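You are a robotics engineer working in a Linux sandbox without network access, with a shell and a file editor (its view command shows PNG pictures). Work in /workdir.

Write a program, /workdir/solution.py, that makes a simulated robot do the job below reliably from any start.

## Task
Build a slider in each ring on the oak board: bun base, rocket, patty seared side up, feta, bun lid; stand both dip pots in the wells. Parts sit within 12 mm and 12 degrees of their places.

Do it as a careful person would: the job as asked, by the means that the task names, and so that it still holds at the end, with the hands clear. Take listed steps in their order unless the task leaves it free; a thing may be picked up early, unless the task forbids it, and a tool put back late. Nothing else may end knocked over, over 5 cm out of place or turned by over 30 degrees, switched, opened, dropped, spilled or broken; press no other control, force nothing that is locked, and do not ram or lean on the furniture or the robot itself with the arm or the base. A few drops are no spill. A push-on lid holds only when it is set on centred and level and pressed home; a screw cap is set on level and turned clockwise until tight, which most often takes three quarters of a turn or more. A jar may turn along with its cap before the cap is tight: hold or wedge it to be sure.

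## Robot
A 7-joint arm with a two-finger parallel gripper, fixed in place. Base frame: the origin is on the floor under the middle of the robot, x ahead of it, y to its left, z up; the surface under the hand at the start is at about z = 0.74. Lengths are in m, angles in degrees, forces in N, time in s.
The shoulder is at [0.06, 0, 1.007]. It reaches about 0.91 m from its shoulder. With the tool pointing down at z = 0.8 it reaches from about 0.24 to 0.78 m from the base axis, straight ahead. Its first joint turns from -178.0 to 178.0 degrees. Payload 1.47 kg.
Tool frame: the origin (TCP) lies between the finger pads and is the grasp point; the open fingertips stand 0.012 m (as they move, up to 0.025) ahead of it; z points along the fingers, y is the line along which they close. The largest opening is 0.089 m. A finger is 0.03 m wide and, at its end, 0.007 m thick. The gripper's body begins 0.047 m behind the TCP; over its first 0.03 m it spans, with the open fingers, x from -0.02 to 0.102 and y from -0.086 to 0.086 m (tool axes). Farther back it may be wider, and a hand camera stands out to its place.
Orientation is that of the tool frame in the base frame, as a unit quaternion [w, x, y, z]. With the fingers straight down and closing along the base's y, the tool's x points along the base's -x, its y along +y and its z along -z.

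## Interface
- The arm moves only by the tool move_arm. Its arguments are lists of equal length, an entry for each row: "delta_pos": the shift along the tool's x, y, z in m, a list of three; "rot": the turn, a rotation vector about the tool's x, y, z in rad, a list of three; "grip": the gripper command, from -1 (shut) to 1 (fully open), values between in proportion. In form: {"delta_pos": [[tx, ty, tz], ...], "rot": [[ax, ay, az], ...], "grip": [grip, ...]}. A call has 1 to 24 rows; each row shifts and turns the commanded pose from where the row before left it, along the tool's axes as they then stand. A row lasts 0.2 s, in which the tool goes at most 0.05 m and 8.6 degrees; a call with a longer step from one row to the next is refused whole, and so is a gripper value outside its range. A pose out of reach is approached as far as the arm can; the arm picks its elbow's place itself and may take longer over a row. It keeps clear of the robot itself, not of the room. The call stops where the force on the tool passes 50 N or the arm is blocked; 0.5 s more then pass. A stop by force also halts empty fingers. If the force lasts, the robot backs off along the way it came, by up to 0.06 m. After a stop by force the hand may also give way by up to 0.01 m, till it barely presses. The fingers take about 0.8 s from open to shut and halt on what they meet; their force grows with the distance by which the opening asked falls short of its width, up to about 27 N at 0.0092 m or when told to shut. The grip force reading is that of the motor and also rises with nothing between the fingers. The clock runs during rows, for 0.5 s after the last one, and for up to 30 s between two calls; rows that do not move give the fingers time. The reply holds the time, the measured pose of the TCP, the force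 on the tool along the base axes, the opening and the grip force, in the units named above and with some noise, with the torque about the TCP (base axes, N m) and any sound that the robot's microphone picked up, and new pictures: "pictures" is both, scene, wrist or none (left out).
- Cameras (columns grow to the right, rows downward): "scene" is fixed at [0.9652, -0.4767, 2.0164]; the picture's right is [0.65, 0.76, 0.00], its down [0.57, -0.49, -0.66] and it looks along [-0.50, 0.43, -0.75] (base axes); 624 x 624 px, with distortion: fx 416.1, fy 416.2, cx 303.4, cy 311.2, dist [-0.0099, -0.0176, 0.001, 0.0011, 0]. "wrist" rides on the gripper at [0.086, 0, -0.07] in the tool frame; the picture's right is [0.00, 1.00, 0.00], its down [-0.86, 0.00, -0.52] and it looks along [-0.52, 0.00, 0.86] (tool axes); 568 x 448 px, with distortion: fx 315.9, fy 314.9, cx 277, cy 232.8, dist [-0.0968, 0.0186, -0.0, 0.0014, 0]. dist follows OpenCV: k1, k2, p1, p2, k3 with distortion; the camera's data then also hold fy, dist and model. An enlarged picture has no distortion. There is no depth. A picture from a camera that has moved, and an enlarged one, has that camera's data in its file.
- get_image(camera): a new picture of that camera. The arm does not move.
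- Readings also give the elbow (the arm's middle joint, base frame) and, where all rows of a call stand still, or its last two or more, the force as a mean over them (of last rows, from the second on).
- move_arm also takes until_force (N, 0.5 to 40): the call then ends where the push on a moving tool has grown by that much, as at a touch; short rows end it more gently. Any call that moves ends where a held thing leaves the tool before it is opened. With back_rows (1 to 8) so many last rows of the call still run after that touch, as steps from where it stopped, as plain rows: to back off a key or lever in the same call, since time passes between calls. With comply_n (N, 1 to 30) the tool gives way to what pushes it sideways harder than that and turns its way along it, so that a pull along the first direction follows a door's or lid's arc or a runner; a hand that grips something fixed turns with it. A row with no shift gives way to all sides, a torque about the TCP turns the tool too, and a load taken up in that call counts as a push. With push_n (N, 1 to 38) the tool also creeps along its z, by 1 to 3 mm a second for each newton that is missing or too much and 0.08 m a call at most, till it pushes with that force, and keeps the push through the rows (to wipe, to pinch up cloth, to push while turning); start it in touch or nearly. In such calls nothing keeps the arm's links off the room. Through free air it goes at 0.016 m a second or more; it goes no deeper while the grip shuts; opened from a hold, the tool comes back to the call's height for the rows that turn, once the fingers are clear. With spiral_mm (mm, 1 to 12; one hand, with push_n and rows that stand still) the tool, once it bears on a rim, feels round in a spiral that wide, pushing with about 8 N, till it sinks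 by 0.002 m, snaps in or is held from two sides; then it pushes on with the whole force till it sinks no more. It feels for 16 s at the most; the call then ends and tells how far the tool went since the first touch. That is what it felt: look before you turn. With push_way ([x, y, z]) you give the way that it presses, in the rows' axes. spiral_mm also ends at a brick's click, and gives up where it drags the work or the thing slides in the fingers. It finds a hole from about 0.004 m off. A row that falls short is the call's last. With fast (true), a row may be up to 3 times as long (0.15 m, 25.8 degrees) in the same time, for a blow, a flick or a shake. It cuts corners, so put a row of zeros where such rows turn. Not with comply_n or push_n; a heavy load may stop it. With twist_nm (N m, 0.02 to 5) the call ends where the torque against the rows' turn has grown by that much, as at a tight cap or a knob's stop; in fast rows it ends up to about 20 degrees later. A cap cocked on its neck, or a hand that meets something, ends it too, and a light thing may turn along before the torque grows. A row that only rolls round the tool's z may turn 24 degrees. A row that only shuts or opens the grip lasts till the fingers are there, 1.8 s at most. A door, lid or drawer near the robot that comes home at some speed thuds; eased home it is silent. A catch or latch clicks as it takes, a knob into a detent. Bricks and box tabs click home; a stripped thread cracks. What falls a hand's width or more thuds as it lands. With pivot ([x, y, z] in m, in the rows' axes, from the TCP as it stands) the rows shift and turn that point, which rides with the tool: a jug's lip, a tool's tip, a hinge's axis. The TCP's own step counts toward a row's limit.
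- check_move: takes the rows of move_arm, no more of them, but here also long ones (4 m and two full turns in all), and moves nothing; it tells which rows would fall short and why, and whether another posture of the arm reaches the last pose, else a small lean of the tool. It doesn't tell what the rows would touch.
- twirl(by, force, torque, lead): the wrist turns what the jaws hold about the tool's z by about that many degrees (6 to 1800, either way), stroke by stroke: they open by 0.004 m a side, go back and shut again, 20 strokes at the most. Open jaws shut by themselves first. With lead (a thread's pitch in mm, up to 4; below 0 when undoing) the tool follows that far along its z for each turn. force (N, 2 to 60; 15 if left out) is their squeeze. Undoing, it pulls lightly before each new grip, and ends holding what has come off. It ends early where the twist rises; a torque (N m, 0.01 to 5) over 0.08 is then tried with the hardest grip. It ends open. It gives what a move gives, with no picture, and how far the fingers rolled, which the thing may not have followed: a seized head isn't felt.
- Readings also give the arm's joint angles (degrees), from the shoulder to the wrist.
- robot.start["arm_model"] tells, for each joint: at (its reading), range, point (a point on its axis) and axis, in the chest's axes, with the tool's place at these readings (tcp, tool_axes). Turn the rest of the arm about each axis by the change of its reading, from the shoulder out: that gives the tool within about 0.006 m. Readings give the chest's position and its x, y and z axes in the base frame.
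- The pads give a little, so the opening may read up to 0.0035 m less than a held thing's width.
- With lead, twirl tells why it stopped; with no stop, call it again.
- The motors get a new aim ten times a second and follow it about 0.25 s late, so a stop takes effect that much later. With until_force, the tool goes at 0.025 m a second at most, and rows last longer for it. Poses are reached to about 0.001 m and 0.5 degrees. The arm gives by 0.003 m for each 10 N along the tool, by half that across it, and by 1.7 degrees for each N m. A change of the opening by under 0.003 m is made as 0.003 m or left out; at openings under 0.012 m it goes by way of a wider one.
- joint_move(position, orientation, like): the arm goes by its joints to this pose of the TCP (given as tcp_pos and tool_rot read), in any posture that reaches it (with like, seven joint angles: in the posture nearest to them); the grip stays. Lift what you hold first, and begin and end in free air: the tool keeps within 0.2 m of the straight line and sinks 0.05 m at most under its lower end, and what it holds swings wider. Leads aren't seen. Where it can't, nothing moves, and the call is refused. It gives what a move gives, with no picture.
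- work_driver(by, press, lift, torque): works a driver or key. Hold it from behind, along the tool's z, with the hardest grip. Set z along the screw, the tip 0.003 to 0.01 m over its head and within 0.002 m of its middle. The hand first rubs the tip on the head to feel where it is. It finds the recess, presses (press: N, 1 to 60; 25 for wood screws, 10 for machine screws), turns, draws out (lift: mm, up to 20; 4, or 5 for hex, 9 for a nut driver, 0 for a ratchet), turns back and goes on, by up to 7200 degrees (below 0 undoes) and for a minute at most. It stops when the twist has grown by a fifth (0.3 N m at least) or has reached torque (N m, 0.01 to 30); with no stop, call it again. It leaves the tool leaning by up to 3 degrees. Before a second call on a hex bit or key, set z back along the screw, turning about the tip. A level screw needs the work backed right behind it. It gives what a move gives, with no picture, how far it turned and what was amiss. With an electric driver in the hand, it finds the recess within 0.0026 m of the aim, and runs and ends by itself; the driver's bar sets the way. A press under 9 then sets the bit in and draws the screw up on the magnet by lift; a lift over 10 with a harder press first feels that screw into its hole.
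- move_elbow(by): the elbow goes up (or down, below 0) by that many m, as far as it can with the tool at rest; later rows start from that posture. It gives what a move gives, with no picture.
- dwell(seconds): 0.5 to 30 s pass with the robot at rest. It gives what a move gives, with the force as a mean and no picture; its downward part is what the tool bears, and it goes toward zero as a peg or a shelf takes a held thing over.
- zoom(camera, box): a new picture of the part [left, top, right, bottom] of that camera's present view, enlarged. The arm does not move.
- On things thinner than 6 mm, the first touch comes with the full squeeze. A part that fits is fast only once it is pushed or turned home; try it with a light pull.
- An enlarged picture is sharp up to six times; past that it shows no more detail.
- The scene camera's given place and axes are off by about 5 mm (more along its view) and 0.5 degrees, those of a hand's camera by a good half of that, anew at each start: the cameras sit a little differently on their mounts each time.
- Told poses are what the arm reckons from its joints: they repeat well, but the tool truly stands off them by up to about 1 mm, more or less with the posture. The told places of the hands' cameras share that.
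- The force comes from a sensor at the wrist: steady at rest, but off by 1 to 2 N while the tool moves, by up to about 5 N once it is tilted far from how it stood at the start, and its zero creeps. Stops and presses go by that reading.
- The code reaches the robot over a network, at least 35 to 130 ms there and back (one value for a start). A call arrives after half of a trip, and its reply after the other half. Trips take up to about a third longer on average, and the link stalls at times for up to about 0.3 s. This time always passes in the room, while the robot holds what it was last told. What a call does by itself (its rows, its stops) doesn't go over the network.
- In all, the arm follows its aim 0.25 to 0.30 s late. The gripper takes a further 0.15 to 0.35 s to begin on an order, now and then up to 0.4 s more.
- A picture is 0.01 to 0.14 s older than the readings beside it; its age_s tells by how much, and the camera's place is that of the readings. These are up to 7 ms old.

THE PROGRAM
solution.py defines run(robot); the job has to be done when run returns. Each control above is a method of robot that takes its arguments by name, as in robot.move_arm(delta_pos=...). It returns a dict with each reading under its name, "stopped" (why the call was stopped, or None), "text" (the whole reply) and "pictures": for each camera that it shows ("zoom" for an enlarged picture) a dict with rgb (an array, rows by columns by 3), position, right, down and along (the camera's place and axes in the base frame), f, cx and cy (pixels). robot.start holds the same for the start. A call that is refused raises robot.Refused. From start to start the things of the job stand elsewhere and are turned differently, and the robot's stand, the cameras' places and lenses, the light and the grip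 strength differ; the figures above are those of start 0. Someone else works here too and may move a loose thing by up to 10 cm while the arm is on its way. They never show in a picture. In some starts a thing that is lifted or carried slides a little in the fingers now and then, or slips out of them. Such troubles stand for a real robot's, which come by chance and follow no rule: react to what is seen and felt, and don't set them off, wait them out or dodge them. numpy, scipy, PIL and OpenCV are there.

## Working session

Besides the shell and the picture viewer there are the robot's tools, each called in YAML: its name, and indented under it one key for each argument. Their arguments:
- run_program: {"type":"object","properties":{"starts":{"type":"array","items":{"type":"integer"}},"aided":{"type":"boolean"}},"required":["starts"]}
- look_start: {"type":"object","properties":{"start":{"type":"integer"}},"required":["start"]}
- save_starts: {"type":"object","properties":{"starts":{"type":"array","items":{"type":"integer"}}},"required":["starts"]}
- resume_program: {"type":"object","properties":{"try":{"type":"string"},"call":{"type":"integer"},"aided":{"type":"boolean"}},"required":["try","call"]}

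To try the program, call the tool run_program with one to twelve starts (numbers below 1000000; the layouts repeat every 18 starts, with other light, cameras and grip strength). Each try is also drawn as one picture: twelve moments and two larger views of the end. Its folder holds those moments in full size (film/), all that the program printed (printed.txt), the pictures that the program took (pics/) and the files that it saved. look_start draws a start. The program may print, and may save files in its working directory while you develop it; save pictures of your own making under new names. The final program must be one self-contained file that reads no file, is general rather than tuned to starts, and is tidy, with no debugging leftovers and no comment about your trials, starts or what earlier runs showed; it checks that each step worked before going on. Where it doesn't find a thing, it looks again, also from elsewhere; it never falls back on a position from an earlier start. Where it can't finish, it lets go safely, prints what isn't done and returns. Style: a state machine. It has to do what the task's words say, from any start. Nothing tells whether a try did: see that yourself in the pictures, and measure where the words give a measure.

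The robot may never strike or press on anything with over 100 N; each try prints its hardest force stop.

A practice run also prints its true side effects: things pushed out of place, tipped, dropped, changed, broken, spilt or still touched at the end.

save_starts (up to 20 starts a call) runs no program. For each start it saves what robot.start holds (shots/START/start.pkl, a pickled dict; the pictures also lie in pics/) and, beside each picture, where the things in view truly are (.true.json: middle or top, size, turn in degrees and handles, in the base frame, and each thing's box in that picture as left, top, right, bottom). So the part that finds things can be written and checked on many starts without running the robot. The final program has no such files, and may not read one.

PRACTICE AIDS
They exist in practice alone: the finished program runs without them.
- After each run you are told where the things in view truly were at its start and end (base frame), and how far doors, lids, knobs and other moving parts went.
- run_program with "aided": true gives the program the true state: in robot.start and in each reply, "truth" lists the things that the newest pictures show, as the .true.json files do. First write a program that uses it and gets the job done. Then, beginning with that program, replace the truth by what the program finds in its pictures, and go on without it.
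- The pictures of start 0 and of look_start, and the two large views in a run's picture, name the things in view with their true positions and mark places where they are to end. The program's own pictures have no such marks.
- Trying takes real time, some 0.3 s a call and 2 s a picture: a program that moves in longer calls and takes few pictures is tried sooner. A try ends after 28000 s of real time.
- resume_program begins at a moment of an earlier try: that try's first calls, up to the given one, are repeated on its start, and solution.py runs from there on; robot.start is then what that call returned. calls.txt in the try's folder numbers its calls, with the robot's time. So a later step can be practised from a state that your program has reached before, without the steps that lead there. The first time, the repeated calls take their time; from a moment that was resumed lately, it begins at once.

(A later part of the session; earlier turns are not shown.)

```bash
cd /workdir; mkdir -p tmp; cat > tmp/mont.py <<'E'
import pickle, numpy as np, cv2, json
for g in range(3):
    ims=[]
    for s in range(g*6,g*6+6):
        d=pickle.load(open(f'shots/{s}/start.pkl','rb'))
        im=d['pictures']['scene']['rgb'].copy()
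        cv2.putText(im,str(s),(10,30),0,1,(255,0,0),2)
        ims.append(im)
    m=np.vstack([np.hstack(ims[:3]),np.hstack(ims[3:])])
    cv2.imwrite(f'tmp/scene{g}.png',m[...,::-1])
    ims=[]
    for s in range(g*6,g*6+6):
        d=pickle.load(open(f'shots/{s}/start.pkl','rb'))
        im=d['pictures']['wrist']['rgb'].copy()
        cv2.putText(im,str(s),(10,30),0,1,(255,0,0),2)
        ims.append(im)
    m=np.vstack([np.hstack(ims[:3]),np.hstack(ims[3:])])
    cv2.imwrite(f'tmp/wrist{g}.png',m[...,::-1])
for s in range(18):
    d=pickle.load(open(f'shots/{s}/start.pkl','rb'))
    print(s,d['tcp_pos'],d['tool_rot'],d['pictures']['scene']['position'],d['pictures']['scene']['f'],d['pictures']['wrist']['f'],d['chest position'],d['joint angles'])
    t=json.load(open(f'shots/{s}/pics/000_scene.true.json'))
    for th in t['things']:
        print('    ',th['name'],th['centre'],th['size'],th['yaw'],th['tilt'],th['foot_top_z'],{k:v for k,v in th.items() if k not in('name','centre','size','yaw','tilt','foot_top_z','box')} or '')
E
python3 tmp/mont.py
```

```text
0 [0.4081, 0.2573, 1.0408] [0.001, -0.001, 1.0, 0.0] [ 0.9652 -0.4767  2.0164] 416.1 315.9 [-0.0, -0.0, 1.0069] [37.1, -9.1, -0.6, 114.6, -0.1, 74.4, -143.5]
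     oak tasting board [0.545, 0.02, 0.749] [0.3, 0.17, 0.018] -89.0 0 [0.74, 0.758] 
     bun base [0.334, 0.337, 0.756] [0.054, 0.054, 0.016] 170.0 0 [0.748, 0.764] 
     bun base [0.422, 0.347, 0.756] [0.054, 0.054, 0.016] -83.0 0 [0.748, 0.764] 
     bun base [0.503, 0.459, 0.748] [0.054, 0.054, 0.016] -90.0 0 [0.74, 0.756] 
     rocket tuft [0.384, -0.185, 0.753] [0.05, 0.05, 0.01] -33.0 0 [0.748, 0.758] 
     rocket tuft [0.467, -0.217, 0.753] [0.05, 0.05, 0.01] -23.0 0 [0.748, 0.758] 
     rocket tuft [0.781, -0.234, 0.745] [0.05, 0.05, 0.01] -130.0 0 [0.74, 0.75] 
     goat patty [0.327, -0.301, 0.749] [0.052, 0.052, 0.018] -64.0 0 [0.74, 0.758] 
     goat patty [0.502, -0.31, 0.757] [0.052, 0.052, 0.018] -163.0 0 [0.748, 0.766] 
     goat patty [0.693, -0.186, 0.749] [0.052, 0.052, 0.018] 19.0 0 [0.74, 0.758] 
     feta slice [0.423, -0.34, 0.753] [0.044, 0.044, 0.011] 79.0 0 [0.748, 0.759] 
     feta slice [0.33, -0.406, 0.745] [0.044, 0.044, 0.011] 66.0 0 [0.74, 0.751] 
     feta slice [0.615, -0.408, 0.753] [0.044, 0.044, 0.011] 63.0 0 [0.748, 0.759] 
     bun lid [0.368, 0.247, 0.759] [0.054, 0.054, 0.022] 170.0 0 [0.748, 0.769] 
     bun lid [0.336, 0.427, 0.751] [0.054, 0.054, 0.022] -28.0 0 [0.74, 0.762] 
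     bun lid [0.523, 0.373, 0.759] [0.054, 0.054, 0.022] -138.0 0 [0.748, 0.77] 
1 [0.4514, 0.1009, 1.039] [0.0, 0.0, 1.0, -0.001] [-0.0544  2.5271  2.2092] 353.0 315.9 [0.0001, 0.0001, 1.0071] [94.9, -40.0, -60.3, 117.9, -34.1, 85.7, -135.5]
     oak tasting board [0.456, 0.154, 0.749] [0.3, 0.17, 0.018] 170.0 0 [0.74, 0.758] 
     bun base [0.249, 0.405, 0.756] [0.054, 0.054, 0.016] 0.0 0 [0.748, 0.764] 
     bun base [0.214, 0.489, 0.753] [0.054, 0.054, 0.016] -27.0 13 [0.738, 0.768] 
     bun base [0.44, 0.434, 0.756] [0.054, 0.054, 0.016] -176.0 0 [0.748, 0.764] 
     rocket tuft [0.395, -0.099, 0.753] [0.05, 0.05, 0.01] -95.0 0 [0.748, 0.758] 
     rocket tuft [0.488, -0.123, 0.753] [0.05, 0.05, 0.01] -176.0 0 [0.748, 0.758] 
     goat patty [0.316, -0.21, 0.757] [0.052, 0.052, 0.018] 150.0 0 [0.748, 0.766] 
     goat patty [0.45, -0.195, 0.757] [0.052, 0.052, 0.018] 80.0 0 [0.748, 0.766] 
     goat patty [0.63, -0.146, 0.749] [0.052, 0.052, 0.018] -34.0 0 [0.74, 0.758] 
     feta slice [0.488, -0.297, 0.753] [0.044, 0.044, 0.011] -56.0 0 [0.748, 0.759] 
     bun lid [0.3, 0.56, 0.751] [0.054, 0.054, 0.022] -99.0 0 [0.74, 0.762] 
     bun lid [0.354, 0.347, 0.759] [0.054, 0.054, 0.022] -143.0 0 [0.748, 0.769] 
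     bun lid [0.44, 0.347, 0.759] [0.054, 0.054, 0.022] -96.0 0 [0.748, 0.769] 
     dip pot [0.618, 0.456, 0.758] [0.05, 0.05, 0.036] 38.0 0 [0.74, 0.776] 
     dip pot [0.587, 0.359, 0.758] [0.05, 0.05, 0.036] 144.0 0 [0.74, 0.776] 
     bun board [0.397, 0.39, 0.744] [0.18, 0.34, 0.008] -90.0 0 [0.74, 0.748] 
2 [0.3482, 0.1468, 1.0087] [-0.001, 0.0, 1.0, 0.0] [ 0.9422 -0.0548  2.3244] 425.5 315.9 [-0.0001, -0.0001, 1.0068] [59.3, -34.3, -26.1, 137.6, -14.8, 74.4, -138.7]
     oak tasting board [0.584, 0.071, 0.749] [0.3, 0.17, 0.018] -99.0 0 [0.74, 0.758] 
     bun base [0.393, 0.425, 0.756] [0.054, 0.054, 0.016] 45.0 0 [0.748, 0.764] 
     bun base [0.476, 0.462, 0.748] [0.054, 0.054, 0.016] -85.0 0 [0.74, 0.756] 
     bun base [0.587, 0.463, 0.748] [0.054, 0.054, 0.016] -117.0 0 [0.74, 0.756] 
     rocket tuft [0.385, -0.17, 0.745] [0.05, 0.05, 0.01] -123.0 0 [0.74, 0.75] 
     rocket tuft [0.429, -0.084, 0.745] [0.05, 0.05, 0.01] 72.0 0 [0.74, 0.75] 
     rocket tuft [0.658, -0.14, 0.753] [0.05, 0.05, 0.01] 14.0 0 [0.748, 0.758] 
     goat patty [0.467, -0.244, 0.757] [0.052, 0.052, 0.018] 110.0 0 [0.748, 0.766] 
     goat patty [0.552, -0.26, 0.757] [0.052, 0.052, 0.018] -163.0 0 [0.748, 0.766] 
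     goat patty [0.749, -0.156, 0.749] [0.052, 0.052, 0.018] -101.0 0 [0.74, 0.758] 
     feta slice [0.395, -0.351, 0.745] [0.044, 0.044, 0.011] 151.0 0 [0.74, 0.751] 
     feta slice [0.552, -0.347, 0.753] [0.044, 0.044, 0.011] -103.0 0 [0.748, 0.759] 
     feta slice [0.669, -0.324, 0.753] [0.044, 0.044, 0.011] -178.0 0 [0.748, 0.759] 
     bun lid [0.416, 0.298, 0.759] [0.054, 0.054, 0.022] 171.0 0 [0.748, 0.769] 
     bun lid [0.502, 0.3, 0.759] [0.054, 0.054, 0.022] -142.0 0 [0.748, 0.769] 
     bun lid [0.582, 0.34, 0.759] [0.054, 0.054, 0.022] -91.0 0 [0.748, 0.769] 
3 [0.259, -0.251, 1.0253] [0.0, 0.0, 1.0, 0.0] [0.3305 2.7716 2.2178] 399.7 315.9 [0.0002, 0.0001, 1.007] [-52.0, -31.1, 0.4, 136.0, 0.2, 75.2, 128.2]
     oak tasting board [0.449, 0.01, 0.749] [0.3, 0.17, 0.018] -89.0 0 [0.74, 0.758] 
     bun base [0.217, 0.347, 0.754] [0.054, 0.054, 0.016] 105.0 15 [0.737, 0.77] 
     bun base [0.415, 0.451, 0.748] [0.054, 0.054, 0.016] 175.0 0 [0.74, 0.756] 
     bun base [0.44, 0.333, 0.756] [0.054, 0.054, 0.016] -176.0 0 [0.748, 0.764] 
     rocket tuft [0.251, -0.175, 0.749] [0.05, 0.05, 0.01] -29.0 10 [0.739, 0.76] 
     rocket tuft [0.395, -0.209, 0.753] [0.05, 0.05, 0.01] 71.0 0 [0.748, 0.758] 
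     rocket tuft [0.671, -0.142, 0.745] [0.05, 0.05, 0.01] -10.0 0 [0.74, 0.75] 
     goat patty [0.262, -0.296, 0.754] [0.052, 0.052, 0.018] 27.0 15 [0.737, 0.772] 
     goat patty [0.475, -0.375, 0.757] [0.052, 0.052, 0.018] 167.0 0 [0.748, 0.766] 
     goat patty [0.496, -0.211, 0.757] [0.052, 0.052, 0.018] -101.0 0 [0.748, 0.766] 
     feta slice [0.226, -0.398, 0.745] [0.044, 0.044, 0.011] -156.0 0 [0.74, 0.751] 
     feta slice [0.402, -0.397, 0.753] [0.044, 0.044, 0.011] -103.0 0 [0.748, 0.759] 
     feta slice [0.548, -0.403, 0.75] [0.044, 0.044, 0.011] -100.0 13 [0.739, 0.761] 
     bun lid [0.301, 0.403, 0.755] [0.054, 0.054, 0.022] -179.0 10 [0.74, 0.77] 
     bun lid [0.353, 0.326, 0.759] [0.054, 0.054, 0.022] -61.0 0 [0.748, 0.769] 
     bun lid [0.44, 0.247, 0.759] [0.054, 0.054, 0.022] -96.0 0 [0.748, 0.769] 
4 [0.4525, 0.0984, 1.0214] [0.0, 0.0, 1.0, 0.0] [ 0.6313 -0.5891  2.2557] 389.8 315.9 [0.0, 0.0001, 1.007] [94.9, -41.0, -61.8, 120.3, -35.6, 83.5, -135.0]
     oak tasting board [0.597, -0.09, 0.749] [0.3, 0.17, 0.018] -90.0 0 [0.74, 0.758] 
     bun base [0.507, 0.224, 0.756] [0.054, 0.054, 0.016] -178.0 0 [0.748, 0.764] 
     bun base [0.415, 0.35, 0.748] [0.054, 0.054, 0.016] 87.0 0 [0.74, 0.756] 
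     bun base [0.59, 0.234, 0.756] [0.054, 0.054, 0.016] -176.0 0 [0.748, 0.764] 
     rocket tuft [0.497, -0.295, 0.753] [0.05, 0.05, 0.01] 127.0 0 [0.748, 0.758] 
     rocket tuft [0.388, -0.3, 0.745] [0.05, 0.05, 0.01] 118.0 0 [0.74, 0.75] 
     rocket tuft [0.759, -0.349, 0.745] [0.05, 0.05, 0.01] 25.0 0 [0.74, 0.75] 
     goat patty [0.392, -0.398, 0.749] [0.052, 0.052, 0.018] -160.0 0 [0.74, 0.758] 
     goat patty [0.541, -0.378, 0.757] [0.052, 0.052, 0.018] 116.0 0 [0.748, 0.766] 
     goat patty [0.67, -0.314, 0.757] [0.052, 0.052, 0.018] -41.0 0 [0.748, 0.766] 
     feta slice [0.427, -0.475, 0.753] [0.044, 0.044, 0.011] -24.0 0 [0.748, 0.759] 
     feta slice [0.552, -0.497, 0.753] [0.044, 0.044, 0.011] -103.0 0 [0.748, 0.759] 
     feta slice [0.638, -0.497, 0.753] [0.044, 0.044, 0.011] -56.0 0 [0.748, 0.759] 
     bun lid [0.369, 0.151, 0.757] [0.054, 0.054, 0.022] -39.0 16 [0.736, 0.778] 
     bun lid [0.504, 0.147, 0.759] [0.054, 0.054, 0.022] -143.0 0 [0.748, 0.769] 
     bun lid [0.59, 0.347, 0.751] [0.054, 0.054, 0.022] 103.0 0 [0.74, 0.762] 
5 [0.4508, 0.1857, 1.0705] [0.0, 0.0, 1.0, -0.001] [-0.2542  2.4291  2.3028] 365.4 315.9 [-0.0002, -0.0001, 1.007] [97.4, -21.7, -60.2, 109.0, -19.0, 82.6, -138.4]
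     oak tasting board [0.497, 0.06, 0.749] [0.3, 0.17, 0.018] -90.0 0 [0.74, 0.758] 
     bun base [0.293, 0.377, 0.756] [0.054, 0.054, 0.016] 30.0 0 [0.748, 0.764] 
     bun base [0.389, 0.348, 0.756] [0.054, 0.054, 0.016] -90.0 0 [0.748, 0.764] 
     bun base [0.49, 0.384, 0.756] [0.054, 0.054, 0.016] -176.0 0 [0.748, 0.764] 
     rocket tuft [0.362, -0.137, 0.753] [0.05, 0.05, 0.01] -48.0 0 [0.748, 0.758] 
     rocket tuft [0.452, -0.173, 0.753] [0.05, 0.05, 0.01] 137.0 0 [0.748, 0.758] 
     rocket tuft [0.538, -0.173, 0.753] [0.05, 0.05, 0.01] -176.0 0 [0.748, 0.758] 
     goat patty [0.303, -0.259, 0.753] [0.052, 0.052, 0.018] 125.0 12 [0.737, 0.769] 
     goat patty [0.452, -0.26, 0.757] [0.052, 0.052, 0.018] -163.0 0 [0.748, 0.766] 
     goat patty [0.646, -0.142, 0.749] [0.052, 0.052, 0.018] 131.0 0 [0.74, 0.758] 
     feta slice [0.524, -0.297, 0.753] [0.044, 0.044, 0.011] -79.0 0 [0.748, 0.759] 
     bun lid [0.318, 0.297, 0.759] [0.054, 0.054, 0.022] 170.0 0 [0.748, 0.769] 
     bun lid [0.335, 0.496, 0.751] [0.054, 0.054, 0.022] 122.0 0 [0.74, 0.762] 
     bun lid [0.49, 0.297, 0.759] [0.054, 0.054, 0.022] -96.0 0 [0.748, 0.769] 
     dip pot [0.672, 0.383, 0.758] [0.05, 0.05, 0.036] 17.0 0 [0.74, 0.776] 
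     dip pot [0.583, 0.325, 0.766] [0.05, 0.05, 0.036] -154.0 0 [0.748, 0.784] 
6 [0.2628, -0.2951, 1.0405] [0.001, 0.001, 1.0, -0.001] [ 0.5255 -0.4428  2.3034] 385.8 315.9 [0.0, 0.0, 1.0072] [-54.7, -23.7, -0.7, 127.9, -0.3, 75.6, 124.9]
     oak tasting board [0.441, 0.019, 0.749] [0.3, 0.17, 0.018] -85.0 0 [0.74, 0.758] 
     bun base [0.24, 0.305, 0.756] [0.054, 0.054, 0.016] 9.0 0 [0.748, 0.764] 
     bun base [0.259, 0.461, 0.748] [0.054, 0.054, 0.016] -116.0 0 [0.74, 0.756] 
     bun base [0.43, 0.351, 0.756] [0.054, 0.054, 0.016] -174.0 0 [0.748, 0.764] 
     rocket tuft [0.246, -0.141, 0.745] [0.05, 0.05, 0.01] 107.0 0 [0.74, 0.75] 
     rocket tuft [0.425, -0.225, 0.753] [0.05, 0.05, 0.01] -133.0 0 [0.748, 0.758] 
     rocket tuft [0.534, -0.211, 0.753] [0.05, 0.05, 0.01] 45.0 20 [0.736, 0.77] 
     goat patty [0.307, -0.261, 0.757] [0.052, 0.052, 0.018] -38.0 0 [0.748, 0.766] 
     goat patty [0.402, -0.31, 0.757] [0.052, 0.052, 0.018] -163.0 0 [0.748, 0.766] 
     goat patty [0.667, -0.183, 0.749] [0.052, 0.052, 0.018] -16.0 0 [0.74, 0.758] 
     feta slice [0.478, -0.391, 0.753] [0.044, 0.044, 0.011] 164.0 0 [0.748, 0.759] 
     feta slice [0.402, -0.397, 0.753] [0.044, 0.044, 0.011] -103.0 0 [0.748, 0.759] 
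     feta slice [0.227, -0.31, 0.745] [0.044, 0.044, 0.011] 19.0 0 [0.74, 0.751] 
     bun lid [0.326, 0.367, 0.759] [0.054, 0.054, 0.022] -2.0 0 [0.748, 0.769] 
     bun lid [0.343, 0.281, 0.759] [0.054, 0.054, 0.022] 173.0 0 [0.748, 0.769] 
     bun lid [0.433, 0.264, 0.759] [0.054, 0.054, 0.022] -94.0 0 [0.748, 0.769] 
7 [0.4366, -0.307, 1.02] [0.0, -0.001, 1.0, 0.0] [-0.908   2.7083  2.2205] 581.4 315.9 [0.0001, -0.0, 1.0069] [-35.8, 1.5, -3.5, 106.4, 0.1, 72.1, 140.7]
     oak tasting board [0.559, -0.111, 0.749] [0.3, 0.17, 0.018] -16.0 0 [0.74, 0.758] 
     bun base [0.372, 0.219, 0.756] [0.054, 0.054, 0.016] 4.0 0 [0.748, 0.764] 
     bun base [0.358, 0.363, 0.748] [0.054, 0.054, 0.016] 47.0 0 [0.74, 0.756] 
     bun base [0.526, 0.258, 0.756] [0.054, 0.054, 0.016] 74.0 0 [0.748, 0.764] 
     rocket tuft [0.351, -0.298, 0.749] [0.05, 0.05, 0.01] -179.0 10 [0.74, 0.759] 
     rocket tuft [0.435, -0.326, 0.753] [0.05, 0.05, 0.01] -176.0 0 [0.748, 0.758] 
     rocket tuft [0.608, -0.399, 0.753] [0.05, 0.05, 0.01] 50.0 0 [0.748, 0.758] 
     goat patty [0.357, -0.374, 0.754] [0.052, 0.052, 0.018] 62.0 13 [0.737, 0.77] 
     goat patty [0.455, -0.421, 0.757] [0.052, 0.052, 0.018] 80.0 0 [0.748, 0.766] 
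     goat patty [0.77, -0.33, 0.749] [0.052, 0.052, 0.018] 170.0 0 [0.74, 0.758] 
     feta slice [0.38, -0.467, 0.753] [0.044, 0.044, 0.011] 75.0 0 [0.748, 0.759] 
     feta slice [0.502, -0.497, 0.753] [0.044, 0.044, 0.011] -103.0 0 [0.748, 0.759] 
     feta slice [0.647, -0.499, 0.75] [0.044, 0.044, 0.011] 179.0 13 [0.74, 0.761] 
     bun lid [0.368, 0.147, 0.759] [0.054, 0.054, 0.022] 170.0 0 [0.748, 0.769] 
     bun lid [0.454, 0.147, 0.759] [0.054, 0.054, 0.022] -143.0 0 [0.748, 0.769] 
     bun lid [0.54, 0.147, 0.759] [0.054, 0.054, 0.022] -96.0 0 [0.748, 0.769] 
8 [0.2126, -0.3587, 1.0832] [0.001, -0.001, 1.0, 0.001] [0.6621 2.5339 1.49  ] 339.0 315.9 [0.0001, -0.0001, 1.0069] [-67.2, -17.1, 0.1, 115.4, 0.1, 81.8, 112.9]
     oak tasting board [0.498, -0.024, 0.749] [0.3, 0.17, 0.018] -90.0 0 [0.74, 0.758] 
     bun base [0.318, 0.283, 0.756] [0.054, 0.054, 0.016] 90.0 0 [0.748, 0.764] 
     bun base [0.404, 0.283, 0.756] [0.054, 0.054, 0.016] 137.0 0 [0.748, 0.764] 
     bun base [0.49, 0.283, 0.756] [0.054, 0.054, 0.016] -176.0 0 [0.748, 0.764] 
     rocket tuft [0.318, -0.206, 0.745] [0.05, 0.05, 0.01] -138.0 0 [0.74, 0.75] 
     rocket tuft [0.489, -0.268, 0.753] [0.05, 0.05, 0.01] -148.0 0 [0.748, 0.758] 
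     rocket tuft [0.713, -0.204, 0.745] [0.05, 0.05, 0.01] 167.0 0 [0.74, 0.75] 
     goat patty [0.295, -0.307, 0.753] [0.052, 0.052, 0.018] -45.0 12 [0.737, 0.769] 
     goat patty [0.444, -0.369, 0.757] [0.052, 0.052, 0.018] -163.0 0 [0.748, 0.766] 
     goat patty [0.652, -0.358, 0.749] [0.052, 0.052, 0.018] -121.0 0 [0.74, 0.758] 
     feta slice [0.358, -0.456, 0.753] [0.044, 0.044, 0.011] -150.0 0 [0.748, 0.759] 
     feta slice [0.444, -0.456, 0.753] [0.044, 0.044, 0.011] -103.0 0 [0.748, 0.759] 
     feta slice [0.568, -0.453, 0.753] [0.044, 0.044, 0.011] 37.0 0 [0.748, 0.759] 
     bun lid [0.318, 0.197, 0.759] [0.054, 0.054, 0.022] 170.0 0 [0.748, 0.769] 
     bun lid [0.461, 0.196, 0.759] [0.054, 0.054, 0.022] -123.0 0 [0.748, 0.769] 
     bun lid [0.395, 0.408, 0.751] [0.054, 0.054, 0.022] 15.0 0 [0.74, 0.762] 
9 [0.2433, -0.309, 1.0378] [0.0, 0.0, 1.0, 0.0] [ 1.0204 -0.2011  2.2633] 420.2 315.9 [-0.0002, -0.0, 1.0069] [-58.5, -23.3, -0.7, 128.1, -0.3, 75.2, 120.9]
     oak tasting board [0.597, -0.088, 0.749] [0.3, 0.17, 0.018] -161.0 0 [0.74, 0.758] 
     bun base [0.392, 0.258, 0.756] [0.054, 0.054, 0.016] 42.0 0 [0.748, 0.764] 
     bun base [0.504, 0.234, 0.756] [0.054, 0.054, 0.016] 137.0 0 [0.748, 0.764] 
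     bun base [0.523, 0.331, 0.748] [0.054, 0.054, 0.016] 31.0 0 [0.74, 0.756] 
     rocket tuft [0.479, -0.275, 0.752] [0.05, 0.05, 0.01] 11.0 18 [0.738, 0.765] 
     rocket tuft [0.388, -0.265, 0.745] [0.05, 0.05, 0.01] -156.0 0 [0.74, 0.75] 
     rocket tuft [0.638, -0.323, 0.753] [0.05, 0.05, 0.01] -176.0 0 [0.748, 0.758] 
     goat patty [0.695, -0.45, 0.754] [0.052, 0.052, 0.018] 168.0 14 [0.738, 0.77] 
     goat patty [0.515, -0.415, 0.757] [0.052, 0.052, 0.018] -172.0 0 [0.748, 0.766] 
     goat patty [0.733, -0.331, 0.749] [0.052, 0.052, 0.018] -173.0 0 [0.74, 0.758] 
     feta slice [0.388, -0.436, 0.745] [0.044, 0.044, 0.011] -168.0 0 [0.74, 0.751] 
     feta slice [0.552, -0.497, 0.753] [0.044, 0.044, 0.011] -103.0 0 [0.748, 0.759] 
     feta slice [0.556, -0.334, 0.753] [0.044, 0.044, 0.011] 12.0 0 [0.748, 0.759] 
     bun lid [0.418, 0.147, 0.759] [0.054, 0.054, 0.022] 170.0 0 [0.748, 0.769] 
     bun lid [0.504, 0.147, 0.759] [0.054, 0.054, 0.022] -143.0 0 [0.748, 0.769] 
     bun lid [0.59, 0.147, 0.759] [0.054, 0.054, 0.022] -96.0 0 [0.748, 0.769] 
10 [0.4572, 0.0718, 1.0153] [0.0, 0.0, 1.0, 0.0] [ 0.888  -0.3885  2.0106] 411.0 315.9 [0.0001, -0.0001, 1.0069] [92.6, -43.3, -62.5, 121.1, -37.7, 84.0, -137.2]
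     oak tasting board [0.495, 0.111, 0.749] [0.3, 0.17, 0.018] -19.0 0 [0.74, 0.758] 
     bun base [0.281, 0.451, 0.756] [0.054, 0.054, 0.016] -13.0 0 [0.748, 0.764] 
     bun base [0.413, 0.521, 0.748] [0.054, 0.054, 0.016] -126.0 0 [0.74, 0.756] 
     bun base [0.49, 0.434, 0.756] [0.054, 0.054, 0.016] -176.0 0 [0.748, 0.764] 
     rocket tuft [0.297, -0.06, 0.745] [0.05, 0.05, 0.01] 7.0 0 [0.74, 0.75] 
     rocket tuft [0.491, -0.09, 0.753] [0.05, 0.05, 0.01] -115.0 0 [0.748, 0.758] 
     rocket tuft [0.585, -0.111, 0.752] [0.05, 0.05, 0.01] -153.0 18 [0.737, 0.767] 
     goat patty [0.351, -0.194, 0.757] [0.052, 0.052, 0.018] 173.0 0 [0.748, 0.766] 
     goat patty [0.54, -0.303, 0.757] [0.052, 0.052, 0.018] 1.0 0 [0.748, 0.766] 
     goat patty [0.538, -0.21, 0.757] [0.052, 0.052, 0.018] -116.0 0 [0.748, 0.766] 
     feta slice [0.283, -0.206, 0.745] [0.044, 0.044, 0.011] -176.0 0 [0.74, 0.751] 
     feta slice [0.293, -0.306, 0.745] [0.044, 0.044, 0.011] 86.0 0 [0.74, 0.751] 
     feta slice [0.651, -0.248, 0.745] [0.044, 0.044, 0.011] -102.0 0 [0.74, 0.751] 
     bun lid [0.318, 0.347, 0.759] [0.054, 0.054, 0.022] 170.0 0 [0.748, 0.769] 
     bun lid [0.404, 0.347, 0.759] [0.054, 0.054, 0.022] -143.0 0 [0.748, 0.769] 
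     bun lid [0.49, 0.347, 0.759] [0.054, 0.054, 0.022] -96.0 0 [0.748, 0.769] 
11 [0.4127, -0.2093, 1.0647] [0.0, -0.001, 1.0, 0.001] [ 0.8848 -0.3572  2.0312] 426.4 315.9 [0.0, 0.0002, 1.007] [-42.7, -13.6, 10.5, 114.9, 2.6, 78.6, 147.0]
     oak tasting board [0.503, 0.065, 0.749] [0.3, 0.17, 0.018] -88.0 0 [0.74, 0.758] 
     bun base [0.325, 0.488, 0.748] [0.054, 0.054, 0.016] -95.0 0 [0.74, 0.756] 
     bun base [0.421, 0.508, 0.748] [0.054, 0.054, 0.016] -34.0 0 [0.74, 0.756] 
     bun base [0.458, 0.392, 0.756] [0.054, 0.054, 0.016] 85.0 0 [0.748, 0.764] 
     rocket tuft [0.445, -0.145, 0.753] [0.05, 0.05, 0.01] 28.0 0 [0.748, 0.758] 
     rocket tuft [0.296, -0.114, 0.745] [0.05, 0.05, 0.01] -71.0 0 [0.74, 0.75] 
     rocket tuft [0.64, -0.116, 0.745] [0.05, 0.05, 0.01] -99.0 0 [0.74, 0.75] 
     goat patty [0.369, -0.327, 0.757] [0.052, 0.052, 0.018] -3.0 0 [0.748, 0.766] 
     goat patty [0.456, -0.235, 0.757] [0.052, 0.052, 0.018] -164.0 0 [0.748, 0.766] 
     goat patty [0.597, -0.235, 0.754] [0.052, 0.052, 0.018] -16.0 13 [0.738, 0.77] 
     feta slice [0.28, -0.352, 0.745] [0.044, 0.044, 0.011] -135.0 0 [0.74, 0.751] 
     feta slice [0.271, -0.245, 0.745] [0.044, 0.044, 0.011] 35.0 0 [0.74, 0.751] 
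     feta slice [0.538, -0.347, 0.753] [0.044, 0.044, 0.011] -56.0 0 [0.748, 0.759] 
     bun lid [0.316, 0.372, 0.759] [0.054, 0.054, 0.022] 87.0 0 [0.748, 0.769] 
     bun lid [0.404, 0.297, 0.759] [0.054, 0.054, 0.022] -143.0 0 [0.748, 0.769] 
     bun lid [0.49, 0.297, 0.759] [0.054, 0.054, 0.022] -96.0 0 [0.748, 0.769] 
12 [0.4569, -0.0743, 1.0688] [0.0, -0.001, 1.0, 0.0] [0.5245 2.6735 2.1343] 401.2 315.9 [-0.0, 0.0001, 1.007] [-96.3, -44.1, 59.3, 112.7, 36.8, 93.0, 136.2]
     oak tasting board [0.46, -0.02, 0.749] [0.3, 0.17, 0.018] -3.0 0 [0.74, 0.758] 
     bun base [0.388, 0.403, 0.748] [0.054, 0.054, 0.016] -64.0 0 [0.74, 0.756] 
     bun base [0.216, 0.295, 0.753] [0.054, 0.054, 0.016] 140.0 14 [0.736, 0.771] 
     bun base [0.423, 0.286, 0.756] [0.054, 0.054, 0.016] -76.0 0 [0.748, 0.764] 
     rocket tuft [0.308, -0.181, 0.745] [0.05, 0.05, 0.01] -154.0 0 [0.74, 0.75] 
     rocket tuft [0.467, -0.253, 0.753] [0.05, 0.05, 0.01] 0.0 0 [0.748, 0.758] 
     rocket tuft [0.498, -0.334, 0.753] [0.05, 0.05, 0.01] 169.0 0 [0.748, 0.758] 
     goat patty [0.29, -0.365, 0.757] [0.052, 0.052, 0.018] 49.0 0 [0.748, 0.766] 
     goat patty [0.402, -0.36, 0.757] [0.052, 0.052, 0.018] -163.0 0 [0.748, 0.766] 
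     goat patty [0.572, -0.201, 0.749] [0.052, 0.052, 0.018] 139.0 0 [0.74, 0.758] 
     feta slice [0.547, -0.414, 0.75] [0.044, 0.044, 0.011] -133.0 14 [0.737, 0.763] 
     bun lid [0.268, 0.197, 0.759] [0.054, 0.054, 0.022] 170.0 0 [0.748, 0.769] 
     bun lid [0.317, 0.289, 0.759] [0.054, 0.054, 0.022] -53.0 0 [0.748, 0.769] 
     bun lid [0.44, 0.197, 0.759] [0.054, 0.054, 0.022] -96.0 0 [0.748, 0.769] 
     dip pot [0.515, 0.254, 0.766] [0.05, 0.05, 0.036] -2.0 0 [0.748, 0.784] 
     dip pot [0.62, 0.191, 0.758] [0.05, 0.05, 0.036] 19.0 0 [0.74, 0.776] 
13 [0.4564, -0.0349, 0.9929] [0.0, -0.001, 1.0, 0.0] [-0.3519  2.3128  2.2905] 368.3 315.9 [0.0001, -0.0002, 1.0071] [75.6, -43.7, -63.2, 125.1, -38.6, 80.7, -152.1]
     oak tasting board [0.46, -0.079, 0.749] [0.3, 0.17, 0.018] -89.0 0 [0.74, 0.758] 
     bun base [0.318, 0.324, 0.748] [0.054, 0.054, 0.016] -20.0 0 [0.74, 0.756] 
     bun base [0.43, 0.328, 0.748] [0.054, 0.054, 0.016] -23.0 0 [0.74, 0.756] 
     bun base [0.44, 0.234, 0.756] [0.054, 0.054, 0.016] -176.0 0 [0.748, 0.764] 
     rocket tuft [0.378, -0.285, 0.753] [0.05, 0.05, 0.01] 161.0 0 [0.748, 0.758] 
     rocket tuft [0.615, -0.426, 0.745] [0.05, 0.05, 0.01] 115.0 0 [0.74, 0.75] 
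     goat patty [0.328, -0.388, 0.757] [0.052, 0.052, 0.018] 148.0 0 [0.748, 0.766] 
     goat patty [0.414, -0.391, 0.757] [0.052, 0.052, 0.018] -165.0 0 [0.748, 0.766] 
     goat patty [0.662, -0.313, 0.749] [0.052, 0.052, 0.018] 102.0 0 [0.74, 0.758] 
     feta slice [0.278, -0.47, 0.753] [0.044, 0.044, 0.011] 1.0 21 [0.739, 0.766] 
     bun lid [0.234, 0.156, 0.759] [0.054, 0.054, 0.022] 161.0 0 [0.748, 0.769] 
     bun lid [0.354, 0.147, 0.759] [0.054, 0.054, 0.022] -143.0 0 [0.748, 0.769] 
     bun lid [0.44, 0.147, 0.759] [0.054, 0.054, 0.022] -96.0 0 [0.748, 0.769] 
     dip pot [0.616, 0.268, 0.758] [0.05, 0.05, 0.036] -34.0 0 [0.74, 0.776] 
     dip pot [0.617, 0.142, 0.758] [0.05, 0.05, 0.036] 3.0 0 [0.74, 0.776] 
     bun board [0.397, 0.19, 0.744] [0.18, 0.34, 0.008] -90.0 0 [0.74, 0.748] 
14 [0.3845, 0.1222, 1.0903] [0.0, 0.0, 1.0, 0.001] [0.4752 2.6526 1.6224] 338.9 315.9 [-0.0, 0.0, 1.0069] [74.1, -35.2, -37.9, 120.2, -20.7, 89.0, -138.0]
     oak tasting board [0.542, 0.015, 0.749] [0.3, 0.17, 0.018] -86.0 0 [0.74, 0.758] 
     bun base [0.355, 0.384, 0.755] [0.054, 0.054, 0.016] -122.0 19 [0.735, 0.775] 
     bun base [0.502, 0.434, 0.748] [0.054, 0.054, 0.016] -69.0 0 [0.74, 0.756] 
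     bun base [0.54, 0.334, 0.756] [0.054, 0.054, 0.016] -176.0 0 [0.748, 0.764] 
     rocket tuft [0.395, -0.215, 0.753] [0.05, 0.05, 0.01] 100.0 0 [0.748, 0.758] 
     rocket tuft [0.525, -0.192, 0.753] [0.05, 0.05, 0.01] 152.0 0 [0.748, 0.758] 
     goat patty [0.422, -0.289, 0.757] [0.052, 0.052, 0.018] -101.0 0 [0.748, 0.766] 
     goat patty [0.554, -0.349, 0.757] [0.052, 0.052, 0.018] 6.0 0 [0.748, 0.766] 
     goat patty [0.63, -0.292, 0.757] [0.052, 0.052, 0.018] -11.0 0 [0.748, 0.766] 
     feta slice [0.656, -0.389, 0.753] [0.044, 0.044, 0.011] -129.0 21 [0.736, 0.769] 
     bun lid [0.368, 0.247, 0.759] [0.054, 0.054, 0.022] 170.0 0 [0.748, 0.769] 
     bun lid [0.454, 0.247, 0.759] [0.054, 0.054, 0.022] -143.0 0 [0.748, 0.769] 
     bun lid [0.54, 0.247, 0.759] [0.054, 0.054, 0.022] -96.0 0 [0.748, 0.769] 
     dip pot [0.701, 0.358, 0.758] [0.05, 0.05, 0.036] -64.0 0 [0.74, 0.776] 
     dip pot [0.726, 0.254, 0.758] [0.05, 0.05, 0.036] -161.0 0 [0.74, 0.776] 
     bun board [0.497, 0.29, 0.744] [0.18, 0.34, 0.008] -90.0 0 [0.74, 0.748] 
15 [0.4219, -0.2664, 1.0687] [-0.001, -0.001, 1.0, 0.0] [0.7311 2.2279 2.0056] 344.2 315.9 [0.0, -0.0, 1.0072] [-38.9, -5.8, 2.4, 106.6, 0.2, 79.2, 143.3]
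     oak tasting board [0.438, 0.044, 0.749] [0.3, 0.17, 0.018] 171.0 0 [0.74, 0.758] 
     bun base [0.354, 0.346, 0.756] [0.054, 0.054, 0.016] -66.0 0 [0.748, 0.764] 
     bun base [0.257, 0.392, 0.753] [0.054, 0.054, 0.016] -154.0 14 [0.737, 0.77] 
     bun base [0.433, 0.385, 0.755] [0.054, 0.054, 0.016] 89.0 18 [0.739, 0.771] 
     rocket tuft [0.272, -0.134, 0.745] [0.05, 0.05, 0.01] -170.0 0 [0.74, 0.75] 
     rocket tuft [0.391, -0.191, 0.753] [0.05, 0.05, 0.01] -146.0 0 [0.748, 0.758] 
     rocket tuft [0.558, -0.12, 0.745] [0.05, 0.05, 0.01] -78.0 0 [0.74, 0.75] 
     goat patty [0.226, -0.294, 0.749] [0.052, 0.052, 0.018] -148.0 0 [0.74, 0.758] 
     goat patty [0.333, -0.274, 0.757] [0.052, 0.052, 0.018] -123.0 0 [0.748, 0.766] 
     goat patty [0.672, -0.231, 0.749] [0.052, 0.052, 0.018] 119.0 0 [0.74, 0.758] 
     feta slice [0.413, -0.294, 0.753] [0.044, 0.044, 0.011] -15.0 0 [0.748, 0.759] 
     feta slice [0.415, -0.396, 0.753] [0.044, 0.044, 0.011] -103.0 0 [0.748, 0.759] 
     feta slice [0.526, -0.351, 0.753] [0.044, 0.044, 0.011] -139.0 0 [0.748, 0.759] 
     bun lid [0.436, 0.46, 0.751] [0.054, 0.054, 0.022] -77.0 0 [0.74, 0.762] 
     bun lid [0.354, 0.247, 0.759] [0.054, 0.054, 0.022] -143.0 0 [0.748, 0.769] 
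     bun lid [0.44, 0.247, 0.759] [0.054, 0.054, 0.022] -96.0 0 [0.748, 0.769] 
16 [0.4562, -0.0791, 1.0124] [0.0, -0.001, 1.0, 0.0] [0.2219 3.1246 1.5639] 401.0 315.9 [0.0, -0.0001, 1.0069] [-96.9, -47.5, 63.2, 121.0, 41.2, 86.4, 133.1]
     oak tasting board [0.54, 0.019, 0.749] [0.3, 0.17, 0.018] -84.0 0 [0.74, 0.758] 
     bun base [0.368, 0.334, 0.756] [0.054, 0.054, 0.016] 90.0 0 [0.748, 0.764] 
     bun base [0.443, 0.369, 0.756] [0.054, 0.054, 0.016] 9.0 0 [0.748, 0.764] 
     bun base [0.36, 0.415, 0.748] [0.054, 0.054, 0.016] 39.0 0 [0.74, 0.756] 
     rocket tuft [0.385, -0.185, 0.751] [0.05, 0.05, 0.01] 94.0 16 [0.74, 0.763] 
     rocket tuft [0.501, -0.21, 0.753] [0.05, 0.05, 0.01] 126.0 0 [0.748, 0.758] 
     rocket tuft [0.591, -0.273, 0.753] [0.05, 0.05, 0.01] 51.0 0 [0.748, 0.758] 
     goat patty [0.422, -0.323, 0.757] [0.052, 0.052, 0.018] -76.0 0 [0.748, 0.766] 
     goat patty [0.752, -0.121, 0.749] [0.052, 0.052, 0.018] 75.0 0 [0.74, 0.758] 
     feta slice [0.459, -0.409, 0.753] [0.044, 0.044, 0.011] 84.0 0 [0.748, 0.759] 
     feta slice [0.593, -0.357, 0.753] [0.044, 0.044, 0.011] 169.0 0 [0.748, 0.759] 
     feta slice [0.506, -0.327, 0.753] [0.044, 0.044, 0.011] 0.0 0 [0.748, 0.759] 
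     bun lid [0.433, 0.252, 0.759] [0.054, 0.054, 0.022] 169.0 0 [0.748, 0.769] 
     bun lid [0.539, 0.385, 0.758] [0.054, 0.054, 0.022] 5.0 18 [0.739, 0.777] 
     bun lid [0.522, 0.286, 0.759] [0.054, 0.054, 0.022] -170.0 0 [0.748, 0.769] 
     dip pot [0.719, 0.298, 0.758] [0.05, 0.05, 0.036] 148.0 0 [0.74, 0.776] 
17 [0.4627, 0.2668, 0.999] [0.001, 0.0, 1.0, 0.001] [-1.1501  2.4613  2.0232] 390.4 315.9 [-0.0, -0.0001, 1.0072] [27.7, 1.4, 5.8, 110.0, -0.1, 68.5, -146.4]
     oak tasting board [0.594, 0.123, 0.749] [0.3, 0.17, 0.018] -88.0 0 [0.74, 0.758] 
     bun base [0.391, 0.464, 0.756] [0.054, 0.054, 0.016] -105.0 0 [0.748, 0.764] 
     bun base [0.542, 0.557, 0.748] [0.054, 0.054, 0.016] -154.0 0 [0.74, 0.756] 
     bun base [0.59, 0.434, 0.756] [0.054, 0.054, 0.016] -176.0 0 [0.748, 0.764] 
     rocket tuft [0.611, -0.09, 0.753] [0.05, 0.05, 0.01] 11.0 0 [0.748, 0.758] 
     rocket tuft [0.758, -0.05, 0.745] [0.05, 0.05, 0.01] -121.0 0 [0.74, 0.75] 
     goat patty [0.466, -0.21, 0.757] [0.052, 0.052, 0.018] 150.0 0 [0.748, 0.766] 
     goat patty [0.552, -0.21, 0.757] [0.052, 0.052, 0.018] -163.0 0 [0.748, 0.766] 
     goat patty [0.81, -0.199, 0.749] [0.052, 0.052, 0.018] -138.0 0 [0.74, 0.758] 
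     bun lid [0.382, 0.381, 0.759] [0.054, 0.054, 0.022] 154.0 0 [0.748, 0.769] 
     bun lid [0.504, 0.347, 0.759] [0.054, 0.054, 0.022] -143.0 0 [0.748, 0.769] 
     bun lid [0.59, 0.347, 0.759] [0.054, 0.054, 0.022] -96.0 0 [0.748, 0.769] 
     dip pot [0.678, 0.362, 0.766] [0.05, 0.05, 0.036] 93.0 0 [0.748, 0.784] 
     dip pot [0.767, 0.446, 0.758] [0.05, 0.05, 0.036] -154.0 0 [0.74, 0.776] 
     bun board [0.547, 0.39, 0.744] [0.18, 0.34, 0.008] -90.0 0 [0.74, 0.748] 
```

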